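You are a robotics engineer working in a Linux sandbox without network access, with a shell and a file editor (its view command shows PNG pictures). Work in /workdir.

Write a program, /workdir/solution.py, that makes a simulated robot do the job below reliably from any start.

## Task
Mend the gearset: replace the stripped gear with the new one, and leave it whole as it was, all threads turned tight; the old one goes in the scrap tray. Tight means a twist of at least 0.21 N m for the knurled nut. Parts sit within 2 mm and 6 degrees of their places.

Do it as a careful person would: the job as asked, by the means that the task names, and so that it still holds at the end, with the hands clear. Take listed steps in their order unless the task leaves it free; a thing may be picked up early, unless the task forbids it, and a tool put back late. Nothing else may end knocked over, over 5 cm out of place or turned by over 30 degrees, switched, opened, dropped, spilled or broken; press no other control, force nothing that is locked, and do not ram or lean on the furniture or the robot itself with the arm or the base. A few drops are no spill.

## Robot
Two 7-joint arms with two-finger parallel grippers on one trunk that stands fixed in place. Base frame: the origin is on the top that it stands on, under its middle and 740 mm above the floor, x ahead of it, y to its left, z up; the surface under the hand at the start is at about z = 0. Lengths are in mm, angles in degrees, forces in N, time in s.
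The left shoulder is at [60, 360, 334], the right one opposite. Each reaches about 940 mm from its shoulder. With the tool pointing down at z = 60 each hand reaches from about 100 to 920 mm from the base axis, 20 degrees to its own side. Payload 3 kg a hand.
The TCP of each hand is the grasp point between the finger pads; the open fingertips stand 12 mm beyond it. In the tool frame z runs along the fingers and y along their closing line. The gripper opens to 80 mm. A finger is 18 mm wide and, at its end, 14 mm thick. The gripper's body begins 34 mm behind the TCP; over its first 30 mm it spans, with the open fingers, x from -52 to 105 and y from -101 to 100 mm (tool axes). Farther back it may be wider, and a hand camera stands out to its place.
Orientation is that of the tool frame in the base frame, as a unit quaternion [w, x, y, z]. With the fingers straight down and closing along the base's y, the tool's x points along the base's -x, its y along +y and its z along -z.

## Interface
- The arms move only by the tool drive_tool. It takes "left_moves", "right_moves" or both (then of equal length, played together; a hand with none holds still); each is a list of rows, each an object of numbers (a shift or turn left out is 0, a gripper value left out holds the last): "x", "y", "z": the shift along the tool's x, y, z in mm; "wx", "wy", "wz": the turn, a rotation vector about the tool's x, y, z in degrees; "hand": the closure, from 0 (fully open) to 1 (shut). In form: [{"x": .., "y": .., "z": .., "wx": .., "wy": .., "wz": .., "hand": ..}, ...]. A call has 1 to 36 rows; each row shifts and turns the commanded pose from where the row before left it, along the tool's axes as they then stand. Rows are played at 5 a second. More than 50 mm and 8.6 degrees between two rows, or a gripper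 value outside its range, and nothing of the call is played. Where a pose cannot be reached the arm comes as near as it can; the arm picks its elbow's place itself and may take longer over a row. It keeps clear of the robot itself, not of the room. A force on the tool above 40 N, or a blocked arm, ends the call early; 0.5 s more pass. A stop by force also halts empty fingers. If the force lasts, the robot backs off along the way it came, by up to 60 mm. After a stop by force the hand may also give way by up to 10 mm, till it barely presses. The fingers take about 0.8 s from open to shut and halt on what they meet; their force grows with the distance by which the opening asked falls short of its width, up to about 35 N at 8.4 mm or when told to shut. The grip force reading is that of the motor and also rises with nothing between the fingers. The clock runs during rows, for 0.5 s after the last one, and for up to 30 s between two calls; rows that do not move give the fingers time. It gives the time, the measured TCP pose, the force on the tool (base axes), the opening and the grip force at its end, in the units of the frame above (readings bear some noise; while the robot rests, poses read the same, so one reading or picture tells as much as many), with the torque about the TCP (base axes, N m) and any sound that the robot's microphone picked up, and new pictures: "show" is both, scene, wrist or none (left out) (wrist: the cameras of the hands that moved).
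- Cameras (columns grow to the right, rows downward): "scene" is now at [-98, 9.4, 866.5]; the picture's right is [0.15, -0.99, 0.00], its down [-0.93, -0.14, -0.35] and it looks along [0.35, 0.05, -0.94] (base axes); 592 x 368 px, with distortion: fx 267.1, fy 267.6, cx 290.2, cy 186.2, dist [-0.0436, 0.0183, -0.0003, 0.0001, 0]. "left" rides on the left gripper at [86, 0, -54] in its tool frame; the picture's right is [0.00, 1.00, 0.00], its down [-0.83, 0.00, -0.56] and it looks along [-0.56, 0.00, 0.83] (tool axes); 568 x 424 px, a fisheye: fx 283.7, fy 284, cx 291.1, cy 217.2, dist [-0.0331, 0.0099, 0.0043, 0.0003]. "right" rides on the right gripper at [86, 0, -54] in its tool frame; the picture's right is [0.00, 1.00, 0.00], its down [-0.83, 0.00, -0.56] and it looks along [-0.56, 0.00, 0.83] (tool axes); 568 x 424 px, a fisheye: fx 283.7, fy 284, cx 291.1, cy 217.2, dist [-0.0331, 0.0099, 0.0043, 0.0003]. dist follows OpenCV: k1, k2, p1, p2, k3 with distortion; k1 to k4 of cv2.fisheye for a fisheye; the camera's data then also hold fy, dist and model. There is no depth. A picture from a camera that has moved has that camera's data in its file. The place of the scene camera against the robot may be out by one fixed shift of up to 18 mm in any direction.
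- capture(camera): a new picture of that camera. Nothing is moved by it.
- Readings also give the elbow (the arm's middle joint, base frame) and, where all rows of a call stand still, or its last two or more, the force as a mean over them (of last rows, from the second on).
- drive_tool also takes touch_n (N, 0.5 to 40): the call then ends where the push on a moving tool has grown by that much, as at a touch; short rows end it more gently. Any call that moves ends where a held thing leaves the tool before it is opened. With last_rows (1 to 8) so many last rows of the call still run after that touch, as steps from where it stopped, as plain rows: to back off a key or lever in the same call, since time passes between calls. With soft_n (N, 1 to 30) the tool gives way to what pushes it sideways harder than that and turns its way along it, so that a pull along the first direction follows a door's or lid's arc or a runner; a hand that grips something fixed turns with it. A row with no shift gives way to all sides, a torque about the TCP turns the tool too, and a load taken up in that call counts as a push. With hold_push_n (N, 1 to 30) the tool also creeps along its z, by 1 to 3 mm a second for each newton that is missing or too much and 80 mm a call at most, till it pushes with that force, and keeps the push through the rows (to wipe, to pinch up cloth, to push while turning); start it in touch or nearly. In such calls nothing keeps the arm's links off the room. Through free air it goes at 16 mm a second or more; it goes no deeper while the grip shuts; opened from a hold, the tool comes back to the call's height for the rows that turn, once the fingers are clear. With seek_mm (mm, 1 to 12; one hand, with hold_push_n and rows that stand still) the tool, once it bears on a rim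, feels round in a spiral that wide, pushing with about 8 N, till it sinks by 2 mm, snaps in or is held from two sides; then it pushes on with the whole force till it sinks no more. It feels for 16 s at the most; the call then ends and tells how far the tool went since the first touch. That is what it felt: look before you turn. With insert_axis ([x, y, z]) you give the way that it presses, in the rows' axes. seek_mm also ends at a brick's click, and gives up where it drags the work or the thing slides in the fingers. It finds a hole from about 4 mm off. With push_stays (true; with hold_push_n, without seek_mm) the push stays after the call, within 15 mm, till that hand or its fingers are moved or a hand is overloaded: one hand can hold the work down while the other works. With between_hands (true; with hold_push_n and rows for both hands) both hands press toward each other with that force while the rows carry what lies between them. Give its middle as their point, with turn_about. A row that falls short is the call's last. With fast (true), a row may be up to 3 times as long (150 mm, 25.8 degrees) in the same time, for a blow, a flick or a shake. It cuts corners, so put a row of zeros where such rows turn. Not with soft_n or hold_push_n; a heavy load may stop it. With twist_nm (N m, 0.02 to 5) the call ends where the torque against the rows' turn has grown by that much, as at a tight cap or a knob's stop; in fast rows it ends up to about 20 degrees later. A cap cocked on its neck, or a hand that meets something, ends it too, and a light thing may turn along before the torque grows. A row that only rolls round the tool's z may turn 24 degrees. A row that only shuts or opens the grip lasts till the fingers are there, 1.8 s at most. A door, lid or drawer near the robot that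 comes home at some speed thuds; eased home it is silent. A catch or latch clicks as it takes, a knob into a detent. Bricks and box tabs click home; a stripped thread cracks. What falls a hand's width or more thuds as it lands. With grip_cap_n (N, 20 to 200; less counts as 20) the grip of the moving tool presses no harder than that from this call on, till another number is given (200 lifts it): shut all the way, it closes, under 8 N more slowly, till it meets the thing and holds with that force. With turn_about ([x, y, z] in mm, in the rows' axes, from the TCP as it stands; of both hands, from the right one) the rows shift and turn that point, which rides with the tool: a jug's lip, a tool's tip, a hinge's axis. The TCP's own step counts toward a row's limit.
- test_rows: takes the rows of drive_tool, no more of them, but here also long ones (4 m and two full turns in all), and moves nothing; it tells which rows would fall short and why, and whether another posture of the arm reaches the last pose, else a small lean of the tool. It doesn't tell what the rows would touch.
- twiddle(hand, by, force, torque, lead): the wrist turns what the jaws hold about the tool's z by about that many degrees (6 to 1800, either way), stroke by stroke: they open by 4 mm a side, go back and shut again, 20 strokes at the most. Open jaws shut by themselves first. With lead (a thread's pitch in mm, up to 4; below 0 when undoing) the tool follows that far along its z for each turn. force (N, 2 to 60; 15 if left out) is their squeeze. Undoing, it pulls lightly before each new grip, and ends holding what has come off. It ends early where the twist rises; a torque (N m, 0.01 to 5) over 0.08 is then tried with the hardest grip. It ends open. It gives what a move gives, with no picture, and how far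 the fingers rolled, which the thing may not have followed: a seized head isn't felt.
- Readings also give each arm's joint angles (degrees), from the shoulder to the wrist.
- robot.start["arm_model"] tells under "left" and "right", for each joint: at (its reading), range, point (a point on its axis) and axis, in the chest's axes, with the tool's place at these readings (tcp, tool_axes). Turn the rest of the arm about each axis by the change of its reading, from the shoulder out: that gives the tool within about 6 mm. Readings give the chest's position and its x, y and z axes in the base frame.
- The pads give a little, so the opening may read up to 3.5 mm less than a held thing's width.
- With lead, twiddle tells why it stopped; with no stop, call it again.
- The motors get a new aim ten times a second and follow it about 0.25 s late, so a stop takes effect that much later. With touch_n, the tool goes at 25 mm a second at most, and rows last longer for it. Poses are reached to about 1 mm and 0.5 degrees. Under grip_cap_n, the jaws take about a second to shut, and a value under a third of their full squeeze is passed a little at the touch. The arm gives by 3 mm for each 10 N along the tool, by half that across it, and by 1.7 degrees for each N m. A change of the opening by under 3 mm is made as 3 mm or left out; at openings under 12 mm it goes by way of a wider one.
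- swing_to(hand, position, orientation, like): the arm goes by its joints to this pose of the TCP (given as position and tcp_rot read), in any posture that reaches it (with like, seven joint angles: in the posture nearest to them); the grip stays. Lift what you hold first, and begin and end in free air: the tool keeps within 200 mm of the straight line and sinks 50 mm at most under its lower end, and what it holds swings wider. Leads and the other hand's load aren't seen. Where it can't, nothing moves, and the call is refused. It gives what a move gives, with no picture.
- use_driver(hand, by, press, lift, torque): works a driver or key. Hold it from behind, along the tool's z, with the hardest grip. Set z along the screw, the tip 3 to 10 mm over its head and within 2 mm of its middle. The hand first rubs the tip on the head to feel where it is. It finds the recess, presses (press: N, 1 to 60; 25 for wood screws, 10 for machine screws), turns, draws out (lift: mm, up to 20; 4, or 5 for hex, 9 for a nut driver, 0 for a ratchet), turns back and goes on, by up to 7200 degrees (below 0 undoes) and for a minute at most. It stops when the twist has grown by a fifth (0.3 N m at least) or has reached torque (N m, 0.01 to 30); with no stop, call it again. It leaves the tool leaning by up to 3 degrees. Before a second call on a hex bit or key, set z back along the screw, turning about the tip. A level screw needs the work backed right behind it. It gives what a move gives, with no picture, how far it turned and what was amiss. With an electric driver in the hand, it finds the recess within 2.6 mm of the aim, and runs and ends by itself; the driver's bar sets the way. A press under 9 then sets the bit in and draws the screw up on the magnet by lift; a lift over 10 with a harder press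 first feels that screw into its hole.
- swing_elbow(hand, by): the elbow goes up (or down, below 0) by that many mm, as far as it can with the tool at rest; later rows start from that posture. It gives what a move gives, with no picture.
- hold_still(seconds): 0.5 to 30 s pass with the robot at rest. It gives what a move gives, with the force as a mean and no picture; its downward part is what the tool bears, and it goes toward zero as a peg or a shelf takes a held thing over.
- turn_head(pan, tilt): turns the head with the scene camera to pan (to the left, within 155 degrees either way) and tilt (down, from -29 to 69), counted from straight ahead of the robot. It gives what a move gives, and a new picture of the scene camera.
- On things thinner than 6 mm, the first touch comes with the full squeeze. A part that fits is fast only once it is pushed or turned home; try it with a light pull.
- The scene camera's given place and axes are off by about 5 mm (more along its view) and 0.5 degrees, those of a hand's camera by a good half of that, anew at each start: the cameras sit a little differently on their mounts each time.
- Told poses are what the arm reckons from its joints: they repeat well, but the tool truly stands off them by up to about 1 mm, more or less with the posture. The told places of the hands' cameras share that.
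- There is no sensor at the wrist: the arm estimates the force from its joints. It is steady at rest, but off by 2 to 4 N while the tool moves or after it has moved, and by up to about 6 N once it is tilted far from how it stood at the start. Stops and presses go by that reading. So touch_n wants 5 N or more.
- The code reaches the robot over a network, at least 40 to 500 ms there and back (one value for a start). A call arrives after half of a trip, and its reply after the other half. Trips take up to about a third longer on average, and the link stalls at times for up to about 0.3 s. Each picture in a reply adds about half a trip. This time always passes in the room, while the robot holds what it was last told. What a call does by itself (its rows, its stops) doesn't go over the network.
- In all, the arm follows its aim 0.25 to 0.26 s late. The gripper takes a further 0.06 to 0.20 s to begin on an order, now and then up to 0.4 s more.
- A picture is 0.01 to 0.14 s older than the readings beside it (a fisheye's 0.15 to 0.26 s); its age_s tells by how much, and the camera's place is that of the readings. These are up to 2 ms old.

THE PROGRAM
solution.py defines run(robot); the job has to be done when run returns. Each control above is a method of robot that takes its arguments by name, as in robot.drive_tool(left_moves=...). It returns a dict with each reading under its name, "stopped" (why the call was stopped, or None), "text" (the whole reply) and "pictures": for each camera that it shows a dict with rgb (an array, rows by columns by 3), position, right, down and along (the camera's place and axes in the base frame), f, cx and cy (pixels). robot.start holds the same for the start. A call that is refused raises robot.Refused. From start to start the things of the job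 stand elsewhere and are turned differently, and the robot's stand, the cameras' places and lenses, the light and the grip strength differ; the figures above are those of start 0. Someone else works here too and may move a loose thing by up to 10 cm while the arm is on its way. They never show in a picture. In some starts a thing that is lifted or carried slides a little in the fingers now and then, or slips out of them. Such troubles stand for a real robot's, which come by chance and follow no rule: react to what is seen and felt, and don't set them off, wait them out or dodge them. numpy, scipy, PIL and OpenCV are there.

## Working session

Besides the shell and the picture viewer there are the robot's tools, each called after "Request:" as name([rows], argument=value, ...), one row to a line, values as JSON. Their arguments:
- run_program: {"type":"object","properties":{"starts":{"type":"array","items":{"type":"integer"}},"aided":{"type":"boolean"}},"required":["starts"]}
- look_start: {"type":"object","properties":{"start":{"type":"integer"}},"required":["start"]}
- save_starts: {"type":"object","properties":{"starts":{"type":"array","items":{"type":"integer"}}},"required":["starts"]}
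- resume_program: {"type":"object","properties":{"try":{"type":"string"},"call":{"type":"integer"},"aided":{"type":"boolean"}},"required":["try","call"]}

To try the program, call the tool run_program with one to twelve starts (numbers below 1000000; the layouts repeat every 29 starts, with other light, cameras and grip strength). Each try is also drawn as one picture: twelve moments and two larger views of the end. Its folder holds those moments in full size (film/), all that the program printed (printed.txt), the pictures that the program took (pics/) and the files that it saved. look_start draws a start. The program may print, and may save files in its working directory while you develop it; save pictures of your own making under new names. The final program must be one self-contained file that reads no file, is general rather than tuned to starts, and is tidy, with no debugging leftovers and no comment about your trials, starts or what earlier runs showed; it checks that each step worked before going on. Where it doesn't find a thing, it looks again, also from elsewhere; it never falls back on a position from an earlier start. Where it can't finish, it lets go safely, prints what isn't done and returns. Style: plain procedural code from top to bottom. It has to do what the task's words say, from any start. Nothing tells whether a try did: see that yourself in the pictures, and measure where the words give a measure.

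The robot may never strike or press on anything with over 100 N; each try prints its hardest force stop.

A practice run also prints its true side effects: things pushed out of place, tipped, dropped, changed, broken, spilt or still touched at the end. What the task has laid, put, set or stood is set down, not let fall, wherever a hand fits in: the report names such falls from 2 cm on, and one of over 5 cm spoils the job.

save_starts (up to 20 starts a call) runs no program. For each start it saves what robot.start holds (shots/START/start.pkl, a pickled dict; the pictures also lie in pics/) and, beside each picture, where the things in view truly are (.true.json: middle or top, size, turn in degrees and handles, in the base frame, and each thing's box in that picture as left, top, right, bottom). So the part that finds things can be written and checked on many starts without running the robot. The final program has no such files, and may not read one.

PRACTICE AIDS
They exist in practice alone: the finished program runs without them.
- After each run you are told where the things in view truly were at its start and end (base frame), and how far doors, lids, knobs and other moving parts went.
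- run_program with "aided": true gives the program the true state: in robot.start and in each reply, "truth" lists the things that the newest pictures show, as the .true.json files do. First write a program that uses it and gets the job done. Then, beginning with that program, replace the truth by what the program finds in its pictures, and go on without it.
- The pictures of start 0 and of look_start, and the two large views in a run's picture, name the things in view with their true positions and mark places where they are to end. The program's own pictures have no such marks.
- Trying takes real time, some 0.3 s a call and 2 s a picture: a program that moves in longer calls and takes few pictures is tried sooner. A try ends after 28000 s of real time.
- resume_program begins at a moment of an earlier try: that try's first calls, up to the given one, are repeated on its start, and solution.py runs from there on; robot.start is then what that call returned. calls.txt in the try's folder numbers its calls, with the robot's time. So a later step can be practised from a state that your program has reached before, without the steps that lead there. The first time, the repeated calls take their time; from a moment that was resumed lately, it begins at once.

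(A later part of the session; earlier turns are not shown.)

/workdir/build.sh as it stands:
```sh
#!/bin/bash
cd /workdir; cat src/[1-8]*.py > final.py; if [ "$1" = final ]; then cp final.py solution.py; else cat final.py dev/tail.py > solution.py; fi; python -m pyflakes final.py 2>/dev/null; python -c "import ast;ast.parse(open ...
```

```bash
cd /workdir && ./build.sh && wc -l src/*.py && cat src/10_base.py src/50_plan.py
```

```text
1764 final.py
  110 src/10_base.py
  116 src/20_shapes.py
  189 src/30_fit.py
  206 src/40_find.py
  286 src/50_plan.py
  170 src/60_move.py
  173 src/70_survey.py
  514 src/80_job.py
 1764 total
"""Mend the gearset: take off nut, sleeve and retainer, change the stripped gear, build it up again.

Lengths are in mm and angles in degrees. A pose is a 4 x 4 matrix in the base frame.
`job` is a namespace with all that is known: the last readings, the poses of the things and
a map of heights. Things are found by their colour and measured by fitting their edges.
"""
from contextlib import suppress
from types import SimpleNamespace

import cv2
import numpy as np
from scipy import ndimage
from scipy.sparse.csgraph import dijkstra
from scipy.spatial.transform import Rotation

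HANDS = ("left", "right")
NUT, SLEEVE, RETAINER, OLD, NEW = "nut", "sleeve", "retainer", "stripped gear", "new gear"
TRAY, MOTOR = "tray", "motor"

# A part's frame lies in the middle of its lower face. radius: where it is gripped; grip: the
# TCP's height over that face; seat: the height of that face in the gearset; peg: the top of
# the shaft or pin that it goes on; turn: the angle by which its shape repeats.
PARTS = {
    NUT: dict(radius=16.5, height=12.5, grip=13.0, seat=110.6, peg=126, turn=0),
    SLEEVE: dict(radius=10.2, height=15.6, grip=13.5, seat=95.0, peg=126, turn=0),
    RETAINER: dict(radius=13.6, height=15.0, grip=17.0, seat=80.0, peg=126, turn=120),
    OLD: dict(radius=26.0, height=14.0, grip=13.5, seat=65.0, peg=88, turn=0),
    NEW: dict(radius=26.0, height=14.0, grip=13.5, seat=65.0, peg=88, turn=15),
}
SIDED = (NUT, RETAINER)  # these have a right way up
PINS = ((-36.0, 0.0), (18.0, -31.18), (18.0, 31.18))
PITCH, THREAD = 1.75, 10.5  # of the nut: its way for each turn, and its whole way on the thread
TRAY_FLOOR = 4.0
TORQUE = 0.35  # N m; the nut counts as tight from 0.21 on
BENCH = np.array([300.0, 0.0, 0.0])
REST = np.array([0.0, -20, 0, 112, 0, 100, 0])  # the joint angles of an idle arm
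SURVEYS = ([(290, 170, 0, 30), (470, 170, 0, 30), (530, 130, -170, 10), (470, 360, 0, 30)],
           [(380, 130, -90, 20), (330, 450, 0, 30), (560, 250, 0, 30), (470, 360, 0, 30)])
GEARSET_MATCH, TRAY_MATCH, PART_MATCH, FOUND_MATCH = 0.2, 0.2, 0.2, 0.28


class GiveUp(Exception):
    """The job cannot be finished."""


class Setback(Exception):
    """A step went wrong; look again and repeat it."""


# ---------------------------------------------------------------- poses

def pose(position=(0, 0, 0), turn=(0, 0, 0)):
    """The pose with this position and this rotation vector."""
    result = np.eye(4)
    result[:3, :3] = cv2.Rodrigues(np.radians(np.asarray(turn, float)))[0]
    result[:3, 3] = position
    return result


def spun(angle):
    return pose(turn=(0, 0, angle))


def raised(frame, by):
    return pose((0, 0, by)) @ frame


def inverse(frame):
    return np.linalg.inv(frame)


def carried(frame, points):
    """Points of a frame (or of a stack of frames) in the frame above it."""
    return points @ np.swapaxes(frame[..., :3, :3], -1, -2) + frame[..., None, :3, 3]


def turn_of(matrix):
    return Rotation.from_matrix(matrix[..., :3, :3]).as_rotvec(degrees=True)


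def tilt_of(frame):
    return np.degrees(np.arccos(np.clip(frame[2, 2], -1, 1)))


def yaw_of(frame):
    return np.degrees(np.arctan2(frame[1, 0], frame[0, 0]))


def apart(one, other):
    return np.linalg.norm(one[:3, 3] - other[:3, 3])


def askew(one, other):
    return np.linalg.norm(turn_of(inverse(one) @ other))


def nudged(frame, step):
    """The frame shifted by step[:3] and turned about its origin by step[3:], in base axes."""
    result = pose(turn=step[3:]) @ frame
    result[:3, 3] = frame[:3, 3] + step[:3]
    return result


def downward(position, yaw, lean=0):
    """A tool pose with the fingers down. At yaw 0 the camera is on the robot's side; lean raises it."""
    return pose(position, (0, 0, yaw)) @ pose(turn=(0, 180 + lean, 0))


MOUNT = pose((86, 0, -54), (0, -34.2, 0)) @ spun(90)


# ---------------------------------------------------------------- the map of heights

CELL = 2.5
GRID = np.dstack(np.meshgrid(np.arange(-100, 850, CELL), np.arange(-850, 850, CELL), indexing="ij"))
TALL = 300


def heights_at(heights, points):
    cells = np.round((points[..., :2] - GRID[0, 0]) / CELL).astype(int)
    found = heights[cells[..., 0].clip(0, len(heights) - 1), cells[..., 1].clip(0, heights.shape[1] - 1)]
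    return np.where(cells[..., 0] < 0, np.where(found > TALL + 50, found, 0), found)


def widened(heights, by):
    size = 2 * int(round(by / CELL)) + 1
    return cv2.dilate(heights, cv2.getStructuringElement(cv2.MORPH_ELLIPSE, (size, size)))


def carve(shots):
    """How high things can stand at each place, given that the pictures see bare wood past them."""
    places = GRID[::2, ::2]
    heights = np.full(places.shape[:2], TALL, np.float32)
    for shot in shots:
        bare = cv2.morphologyEx(shot.colours["wood"], cv2.MORPH_OPEN, np.ones((5, 5), np.uint8))
        for z in range(0, TALL, 10):
            spots = project(shot, np.dstack([places, np.full(heights.shape, z)]))
            heights[(sample(bare, spots) > 0.7) & in_picture(shot, spots) & (heights > z)] = z
    return heights.repeat(2, 0).repeat(2, 1)


def footprint(frame, half_x, half_y):
    local = (GRID - frame[:2, 3]) @ frame[:2, :2]
    return (np.abs(local[..., 0]) < half_x) & (np.abs(local[..., 1]) < half_y)


def level_ridges(heights):
    """Let a long thing stand as high at its ends as in its middle: at the ends one sees under its overhang."""
    labels, count = ndimage.label(widened(-widened(-np.minimum(heights, 1), 75), 75))
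    for label in range(1, count + 1):
        centre, size, angle = cv2.minAreaRect(GRID[labels == label].astype(np.float32))
        if max(size) < 600 and centre[0] > 200:
            frame = pose((*centre, 0), (0, 0, angle + 90 * (size[1] > size[0])))
            cells = footprint(frame, max(size) / 2 + CELL, min(size) / 2 + CELL)
            along, across = ((GRID[cells] - centre) @ frame[:2, :2] // 4).astype(int).T
            inner = np.abs(along) < along.max() / 2
            bands = across - across.min() + 1
            profile = ndimage.median(heights[cells][inner], bands[inner], np.arange(bands.max() + 1))
            heights[cells] = np.fmax(heights[cells], np.array(profile)[bands])


def map_room(job, shots):
    """Map the walls, the mast and all things that are no part of the job."""
    heights = carve(shots)
    bare = heights == 0
    heights = widened(cv2.morphologyEx(heights, cv2.MORPH_OPEN, np.ones((3, 3), np.uint8)), 5)
    heights[GRID[:, 0, 0] > GRID[bare.sum(1) > 20, 0, 0].max()] = 2000
    heights[:, GRID[0, :, 1] < GRID[0, bare.sum(0) > 20, 1].min()] = 2000
    heights[footprint(pose((-60, 0, 0)), 95, 25)] = 2000
    job.room = heights
    for name in job.poses:
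        unmap(job, name)
    level_ridges(job.room)


def unmap(job, name):
    """Take a thing that is known by its shape out of the map of the room."""
    half_x, half_y = {MOTOR: (60, 80), TRAY: (65, 50)}.get(name, 2 * [extent_of(SHAPES[name])])
    frame = job.poses[name] if name in (MOTOR, TRAY) else pose(middle(name, job.poses[name]))
    job.room[footprint(frame, half_x + 22, half_y + 22) & (job.room < (TALL if name == MOTOR else 110))] = 0
    job.room[footprint(frame, 0.9 * half_x, 0.9 * half_y) & (job.room <= TALL)] = 0
    job.room = cv2.morphologyEx(job.room, cv2.MORPH_OPEN, np.ones((5, 5), np.uint8))


def obstacles(job, without=None):
    """Maps of heights with the job's things in them: snug, roomy, and for the middle of an arm's link."""
    heights = job.room.copy()
    things = [(MOTOR, gearset_shape(job, without))] + [(name, SHAPES[name]) for name in job.poses if name not in
                                                       (MOTOR, without) and (name == TRAY or not is_seated(job, name))]
    for name, body in things:
        near = np.abs(GRID - job.poses[name][:2, 3]).max(2) < 110
        for solid in body.solids:
            solid = moved_solid(job.poses[name], solid)
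            solid = solid[solid[:, 2] > -0.02]
            room = solid[:, 3] + np.where(solid[:, 2] < 0.5, 3, 0.5) - GRID[near] @ solid[:, :2].T
            heights[near] = np.maximum(heights[near], (room / solid[:, 2].clip(1e-3)).min(1).clip(0, 130))
    links = np.max([widened(heights, aside) + up for aside, up in ((55, 15), (45, 40), (30, 55))], 0)
    return SimpleNamespace(snug=heights, roomy=widened(heights, 10), links=links)


# ---------------------------------------------------------------- planning for an arm

def make_arm(start, hand):
    """The arm's axes, its tool and the centres of balls that fill its links, in the model's posture."""
    model = start["arm_model"][hand]
    chest = pose(start["chest position"])
    chest[:3, :3] = np.transpose(start["chest axes"])
    tool = pose(model["tcp"])
    tool[:3, :3] = Rotation.from_matrix(np.transpose(model["tool_axes"])).as_matrix()
    tool, point = chest @ tool, carried(chest, np.array(model["point"], float))
    axis = np.array(model["axis"], float) @ chest[:3, :3].T
    balls = [(0, point[0] + side * axis[1]) for side in (-65, 0, 65)] + [(1, (point[0] + point[2]) / 2)]
    balls += [(2, point[3] + side * axis[3]) for side in (-50, 50)]
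    balls += [(3, point[3] + part * (point[4] - point[3])) for part in (0.3, 0.6)]
    balls += [(4, point[4] + side * axis[5]) for side in (-35, 35)]
    balls += [(6, carried(tool, np.array([0, 0, back]))[0]) for back in (-225, -160)]
    return SimpleNamespace(at=np.array(model["at"]), limits=np.array(model["range"]), point=point, axis=axis, tool=tool,
                           links=[link for link, _ in balls], balls=np.array([ball for _, ball in balls]))


def link_moves(arm, joints):
    """For rows of joint angles: how each link has moved from the model's posture."""
    turns = Rotation.from_rotvec(((joints - arm.at)[..., None] * arm.axis).reshape(-1, 3), degrees=True)
    moves = np.tile(np.eye(4), (len(joints), 7, 1, 1))
    moves[..., :3, :3] = turns.as_matrix().reshape(-1, 7, 3, 3)
    moves[..., :3, 3] = arm.point - (moves[..., :3, :3] @ arm.point[..., None])[..., 0]
    for link in range(1, 7):
        moves[:, link] = moves[:, link - 1] @ moves[:, link]
    return moves


def tool_at(arm, joints):
    return link_moves(arm, joints[None])[0, 6] @ arm.tool


def balls_of(arm, moves):
    return carried(moves[:, arm.links], arm.balls[:, None])[:, :, 0]


def roll_sense(arm):
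    """By how much the last joint's reading grows as the tool turns about its z."""
    return np.sign(arm.axis[6] @ arm.tool[:3, 2])


def rough_joints(arm, goals, twist=0):
    """Postures with the elbow up, and turned aside by `twist`, from which to solve for the goals."""
    towards = goals[:, :3, 3] - 200 * goals[:, :3, 2] - arm.point[0]
    joints = np.tile((0.0, 0, 0, 130, 0, 50, 0), (len(goals), 1))
    joints[:, 0] = arm.axis[0, 2] * np.degrees(np.arctan2(towards[:, 1], towards[:, 0])) + twist
    joints[:, 2] = -twist
    offset = inverse(link_moves(arm, joints)[:, 6] @ arm.tool) @ goals
    joints[:, 6] = roll_sense(arm) * np.degrees(np.arctan2(offset[:, 1, 0], offset[:, 0, 0]))
    return joints


def posture(arm, goal):
    return solve(arm, goal[None], rough_joints(arm, goal[None]), 60)[0][0]


def idle(arm, point):
    """The posture of an arm while the other one works at this point: the shoulder turns its narrow side to it."""
    x, y, _ = point - arm.point[0]
    turn = arm.axis[0, 2] * np.degrees(np.arctan2(y, x))
    return REST + (turn, 0, -turn, 0, 0, 0, 0)


def solve(arm, goals, joints, rounds=30):
    """Joint angles near the given ones that bring the tool to the goals, and whether they do."""
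    low, high = arm.limits.T + [[2.5], [-2.5]]
    for _ in range(rounds):
        moves = link_moves(arm, joints)
        tools = moves[:, 6] @ arm.tool
        error = np.hstack([goals[:, :3, 3] - tools[:, :3, 3],
                           4 * turn_of(goals[:, :3, :3] @ tools[:, :3, :3].transpose(0, 2, 1))])
        axes = (moves[..., :3, :3] @ arm.axis[..., None])[..., 0]
        levers = tools[:, None, :3, 3] - carried(moves, arm.point[:, None])[:, :, 0]
        rates = np.concatenate([np.radians(np.cross(axes, levers)), 4 * axes], 2)
        step = (rates @ np.linalg.solve(rates.transpose(0, 2, 1) @ rates + 0.1 * np.eye(6), error[..., None]))[..., 0]
        joints = joints + step / np.maximum(1, np.abs(step[:, :6]).max(1, keepdims=True) / 15)
        joints[:, :6] = joints[:, :6].clip(low[:6], high[:6])
    joints[:, 6] = (joints[:, 6] - arm.limits[6].mean() + 180) % 360 - 180 + arm.limits[6].mean()
    return joints, (np.abs(error).max(1) < 1) & (joints[:, 6] > low[6]) & (joints[:, 6] < high[6])


def hand_points(width):
    """Points on the skin of the fingers, the gripper, its camera and the wrist, in the tool frame."""
    gap = width / 2
    half = [(x, gap + y, z) for x in (-9, 0, 9) for y, z in ((0, 12.7), (7, 12.7), (14, 12.7), (14, -6), (26, -25))]
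    half += [(x, y, -34) for y in range(4, 103, 7) for x in (-17, -6, 6, 17)]
    half += [(x * (30 - y / 8), y, z) for y in range(4, 103, 14) for x in (-1, 1) for z in (-55, -100)]
    half += [(x, y, z) for y in (3, 10, 16) for x, z in ((-53, -82), (-53, -46), (-44, -46), (-35, -46), (-26, -46),
                                                         (111, -68), (102, -56), (94, -48), (85, -53), (76, -60))]
    half += [(x, 3, -56 - 0.4 * (110 - x)) for x in range(36, 76, 8)]
    half += [(x, y, z) for x, y in ((45, 10), (-45, 10), (25, 95), (-25, 95)) for z in (-115, -155)]
    return np.vstack([half, np.multiply(half, (1, -1, 1))])


def clearance(heights, tools, points):
    """For each tool pose: by how much its lowest point is over the map."""
    places = carried(tools, points)
    return (places[..., 2] - heights_at(heights, places)).min(-1)


def link_gap(arm, maps, moves):
    """For rows of postures: by how much the links, from the elbow on, are clear of the room."""
    balls = balls_of(arm, moves)[:, 4:]
    return (balls[..., 2] - heights_at(maps.links, balls)).min(1)


def self_gap(job, hand, moves, points, other_joints):
    """For rows of postures: by how much forearm and hand are well clear of the other arm and the own shoulder."""
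    arm, other = job.arms[hand], job.arms[other_hand(hand)]
    other_moves = link_moves(other, other_joints[None])
    balls, skin = balls_of(arm, moves), carried(moves[:, 6] @ arm.tool, points[::7])
    other_palm = carried(other_moves[0, 6] @ other.tool, np.array([(0, 60, -50), (0, -60, -50), (60, 0, -50)]))
    fixed = np.vstack([balls_of(other, other_moves)[0], other_palm])
    fixed = np.concatenate([np.broadcast_to(fixed, (len(moves),) + fixed.shape), balls[:, :4]], 1)
    return np.minimum(np.linalg.norm(balls[:, 6:, None] - fixed[:, None], axis=3).min((1, 2)) - 145,
                      np.linalg.norm(skin[:, :, None] - fixed[:, None], axis=3).min((1, 2)) - 80)


def strain(arm, joints):
    """How awkward rows of joint angles are."""
    room = np.minimum(joints - arm.limits[:, 0], arm.limits[:, 1] - joints)
    return 25 * (ramp(room, 20, 0) ** 2).sum(1) + 0.04 * np.abs(joints[:, [2, 4]]).sum(1)


def rank(job, hand, maps, goals, costs, lift, points):
    """The ways to come down by `lift` onto one of the goals, the best first: (cost, goal, joint angles above it)."""
    arm, goals, costs = job.arms[hand], np.array(goals), np.array(costs, float)
    order = np.argsort(costs)[:4000]
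    goals, costs = goals[order], costs[order]
    costs += np.where(clearance(maps.snug, goals, points) < 0, np.inf, 0)
    costs += 1.5 * (-clearance(maps.roomy, goals, points)).clip(0, 15)
    order = np.argsort(costs)[:min(300, np.isfinite(costs).sum())].repeat(3)
    if not len(order):
        return []
    goals, costs = goals[order], costs[order]
    joints = rough_joints(arm, goals, np.resize((0, 45, -45), len(goals)))
    other_joints = idle(job.arms[other_hand(hand)], goals[0, :3, 3])
    for share, rounds in ((0, 30), (0.5, 8), (1, 8)):
        before = joints
        joints, reached = solve(arm, raised(goals, share * lift), joints, rounds)
        moves = link_moves(arm, joints)
        gap = np.minimum(link_gap(arm, maps, moves), self_gap(job, hand, moves, points, other_joints) + 10)
        reached &= (gap > -10) & (share == 0 or np.abs(joints - before).max(1) < 40)
        costs = costs + np.where(reached, strain(arm, joints) / 3 + 0.02 * (25 - gap).clip(0) ** 2, np.inf)
    costs += 0.02 * np.abs(joints - joints_of(job, hand)).sum(1)
    return [(costs[k], goals[k], joints[k]) for k in np.argsort(costs) if np.isfinite(costs[k])]


def gaps_of(job, hand, maps, joints, points):
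    """For rows of joint angles: the gaps of hand, links and robot itself, which must not fall below 0, and a risk."""
    arm = job.arms[hand]
    moves = link_moves(arm, joints)
    tools = moves[:, 6] @ arm.tool
    gaps = np.array([clearance(maps.snug, tools, points) - 4, link_gap(arm, maps, moves) + 10,
                     self_gap(job, hand, moves, points, joints_of(job, other_hand(hand))) + 25])
    return gaps, ramp(clearance(maps.roomy, tools, points), 12, 0) + (ramp(gaps[1:], 40, 0) ** 2).sum(0)


def roadmap(job, hand, maps, joints, points):
    """A net of postures: the present one, the wanted one, and free ones beside and above these two."""
    arm, ends = job.arms[hand], np.array([joints_of(job, hand), joints])
    shifts = np.array([pose((x, y, z)) for x, y in ((0, 0), (80, 0), (0, 80), (0, -80), (130, 130), (130, -130))
                       for z in (0, 50, 110, 200, 300)][1:])
    starts = ends.repeat(len(shifts), 0)
    goals = np.tile(shifts, (2, 1, 1)) @ link_moves(arm, starts)[:, 6] @ arm.tool
    vias, reached = solve(arm, goals, starts)
    vias = np.vstack([vias[reached & (goals[:, 2, 3] < 480) & (np.abs(vias - starts).max(1) < 90)], REST])
    gaps, risk = gaps_of(job, hand, maps, vias, points)
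    nodes = np.vstack([ends, vias[(gaps.min(0) > 0) & (risk < 0.5)]])
    costs = 15 + np.linalg.norm((nodes - nodes[:, None]) * (1, 1, 0.7, 1, 0.4, 0.4, 0.2), axis=2)
    return SimpleNamespace(nodes=nodes, costs=costs, checked=set())


def route(job, hand, maps, net, points, start):
    """The nodes of the net by which the arm gets from `start` to the wanted posture, clear of all things."""
    while True:
        total, onward = dijkstra(net.costs.T, indices=1, return_predecessors=True)
        if np.isinf(total[start]):
            return []
        path = [start]
        while path[-1] != 1:
            path.append(onward[path[-1]])
        fresh = set(zip(path, path[1:])) - net.checked
        if not fresh:
            return path[1:]
        net.checked |= fresh
        for leg in fresh:
            one, other = net.nodes[list(leg)]
            steps = np.linspace(one, other, 2 + int(np.abs(other - one).max() / 1.5))
            gaps, risk = gaps_of(job, hand, maps, steps, points)
            free = (gaps.min(1) >= np.minimum(gaps[:, [0, -1]].min(1) - 1, 0)).all()
            net.costs[leg] += 8 * risk.sum() if free else np.inf
```

```bash
cd /workdir && cat src/60_move.py && cat dev/t6.py && ls
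```

```text
# ---------------------------------------------------------------- moving and looking

def other_hand(hand):
    return HANDS[1 - HANDS.index(hand)]


def joints_of(job, hand):
    return np.array(job.now[hand + "_joint angles"], float)


def width_of(job, hand):
    return job.now[hand + "_gripper_width"]


def tool_of(job, hand):
    frame, (w, x, y, z) = pose(job.now[hand + "_position"]), job.now[hand + "_tcp_rot"]
    frame[:3, :3] = Rotation.from_quat([x, y, z, w]).as_matrix()
    return frame


def skin_of(job, hand):
    """The hand's points, with those of a part that it holds."""
    points = hand_points(width_of(job, hand))
    if hand in job.held:
        name, frame = job.held[hand]
        points = np.vstack([points, carried(frame, SHAPES[name].edges[::6, :3])])
    return points


def lose(job, name, near):
    """Note that a thing has to be sought, and where to begin."""
    job.poses.pop(name, None)
    on_top = np.linalg.norm((near - job.poses[MOTOR])[:2, 3]) < 60
    job.hints[name] = np.array([*near[:2, 3], 60 * on_top])


def note(job, reply):
    """Keep a reply's readings, and see that what a hand held is still in it."""
    job.now = reply
    for hand, (name, _) in list(job.held.items()):
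        if width_of(job, hand) < 0.4 * PARTS[name]["radius"] or "held thing left" in (reply["stopped"] or ""):
            del job.held[hand]
            lose(job, name, tool_of(job, hand))
            job.aim[hand] = tool_of(job, hand)
            raise Setback(f"the {name} slipped from the fingers")
    return reply


def rows_between(start, goal, step):
    run, turn = goal[:3, 3] - start[:3, 3], turn_of(inverse(start) @ goal)
    count = int(np.clip(np.ceil(max(np.linalg.norm(run) / step, np.linalg.norm(turn) / 8)), 1, 36))
    shifts = [run / count @ (start @ pose(turn=turn * k / count))[:3, :3] for k in range(count)]
    return [dict(zip(("x", "y", "z", "wx", "wy", "wz"), map(float, (*shift, *turn / count)))) for shift in shifts]


def play(job, hand, rows, goal, **options):
    """Play rows that lead to the goal; says whether the tool got there without a stop."""
    reply = job.robot.drive_tool(**{hand + "_moves": rows}, **options)
    job.aim[hand] = goal
    note(job, reply)
    tool = tool_of(job, hand)
    arrived = not reply["stopped"] and apart(tool, goal) < 7 and askew(tool, goal) < 4
    if not arrived:
        job.aim[hand] = tool
    return arrived


def drive(job, hand, goal, step=15, **options):
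    """Move the tool in a straight line."""
    return play(job, hand, rows_between(job.aim[hand], goal, step), goal, **options)


def rise(job, hand, height):
    """Lift the tool straight up to this height."""
    goal = raised(job.aim[hand], max(0, height - job.aim[hand][2, 3]))
    return drive(job, hand, goal, 10)


def set_width(job, hand, width):
    return note(job, job.robot.drive_tool(**{hand + "_moves": [{"hand": float(np.clip(1 - width / 80, 0, 1))}]}))


def swing(job, hand, joints, goal):
    """Go by the joints to a pose; says whether the robot took the order and carried it out."""
    x, y, z, w = Rotation.from_matrix(goal[:3, :3]).as_quat().tolist()
    try:
        reply = job.robot.swing_to(hand=hand, position=goal[:3, 3].tolist(), orientation=[w, x, y, z], like=joints.tolist())
    except job.robot.Refused:
        return False
    job.aim[hand] = goal
    note(job, reply)
    if reply["stopped"]:
        job.aim[hand] = tool_of(job, hand)
        rise(job, hand, job.aim[hand][2, 3] + 30)
        raise Setback(f"the {hand} arm was stopped on its way")
    return True


def travel(job, hand, maps, joints, goal):
    """Bring the tool to a pose in free air, round all that is known; says whether it got there."""
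    points, here = skin_of(job, hand), 0
    net = roadmap(job, hand, maps, joints, points)
    for _ in range(3):
        for node in route(job, hand, maps, net, points, here):
            if not swing(job, hand, net.nodes[node], goal if node == 1 else tool_at(job.arms[hand], net.nodes[node])):
                net.costs[here, node] = np.inf
                break
            here = node
        if here == 1:
            return True
    return False


def rest(job, hand, point=BENCH):
    """Put an arm out of the way of the other one, which is to work at this point."""
    joints = idle(job.arms[hand], point)
    if np.abs(joints_of(job, hand) - joints).max() > 15:
        travel(job, hand, obstacles(job), joints, tool_at(job.arms[hand], joints))


def hover(job, hand, maps, ways, lift):
    """Go to `lift` over the best of the ranked goals that the robot can come down onto, and give that goal."""
    tried = []
    for _, goal, joints in ways:
        if len(tried) < 12 and all(np.abs(joints - earlier).max() > 20 for earlier in tried):
            tried.append(joints)
            rest(job, other_hand(hand), goal[:3, 3])
            if travel(job, hand, maps, joints, raised(goal, lift)):
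                rows = rows_between(job.aim[hand], goal, 15)
                if "fall short" not in job.robot.test_rows(**{hand + "_moves": rows})["text"]:
                    return goal
    return None


def look(job, hand):
    """A picture of the hand's camera with the arm at rest."""
    reply = note(job, job.robot.drive_tool(**{hand + "_moves": [{"x": 0}]}, show="wrist"))
    shot = make_shot(reply["pictures"][hand], tool_of(job, hand), job.mounts[hand], width_of(job, hand))
    shot.hand = hand
    return shot


def remount(job, shots):
    """Place earlier pictures anew with the cameras' mounts as they are known now."""
    for shot in shots:
        shot.camera = shot.tool @ job.mounts[shot.hand]
    return shots


def look_at(job, hands, point, distance, earlier=()):
    """A picture of a point from about this far, and from another side than the earlier pictures."""
    maps, ways = obstacles(job), {}
    for hand in hands:
        goals, costs = [], []
        for yaw in range(0, 360, 30):
            for lean in (0, 15, 30):
                for far in (1, 1.25, 1.6):
                    turn = downward((0, 0, 0), yaw, lean)
                    goal = pose(point - (turn @ job.mounts[hand] @ pose((0, 0, far * distance)))[:3, 3]) @ turn
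                    alike = [goal[:2, 1] @ shot.tool[:2, 1] for shot in earlier]
                    goals.append(goal)
                    costs.append(0.4 * lean + 40 * (far - 1) + 60 * max([0.0] + alike) + 30 * (hand != job.worker))
        ways[hand] = rank(job, hand, maps, goals, costs, 0, hand_points(80) + (0, 0, 15))
    for hand in sorted((hand for hand in hands if ways[hand]), key=lambda hand: ways[hand][0][0]):
        set_width(job, hand, 80)
        if hover(job, hand, maps, ways[hand], 0) is not None:
            return look(job, hand)
    return None

exec(open('/workdir/dev/replay.py').read())
import sys
for d in sys.argv[1:]:
    job=pickle.load(open(f'/workdir/dev/job_{d}.pkl','rb')); job.arms={h:make_arm(Replay(d).start,h) for h in HANDS}
    for n in job.poses: unmap(job,n)
    level_ridges(job.room)
    for h in HANDS: job.now=dict(job.now,**{h+'_joint angles':idle(job.arms[h],job.poses[NEW][:3,3])})
    maps=obstacles(job,NEW); goals,costs=grasps(NEW,job.poses[NEW],LEANS)
    for h in HANDS:
        ways=rank(job,h,maps,goals,costs,60,hand_points(70))
        for c,g,j in ways[:1]:
            t=time.time(); m=obstacles(job); net=roadmap(job,h,m,j,hand_points(70)); p=route(job,h,m,net,hand_points(70),0)
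            print(d,h,len(ways),round(c),round(180-tilt_of(g)),j.round().astype(int).tolist(),len(net.nodes),len(net.checked),round(time.time()-t,1),[tool_at(job.arms[h],net.nodes[k])[:3,3].round().tolist() for k in p])
for h in HANDS: print([tool_at(job.arms[h],idle(job.arms[h],np.array(p)))[:3,3].round() for p in ((300,0,0),(45,-207,0),(45,207,0),(500,-300,0))])
build.sh
dev
final.py
pics
runs
shots
solution.py
src
start0
```

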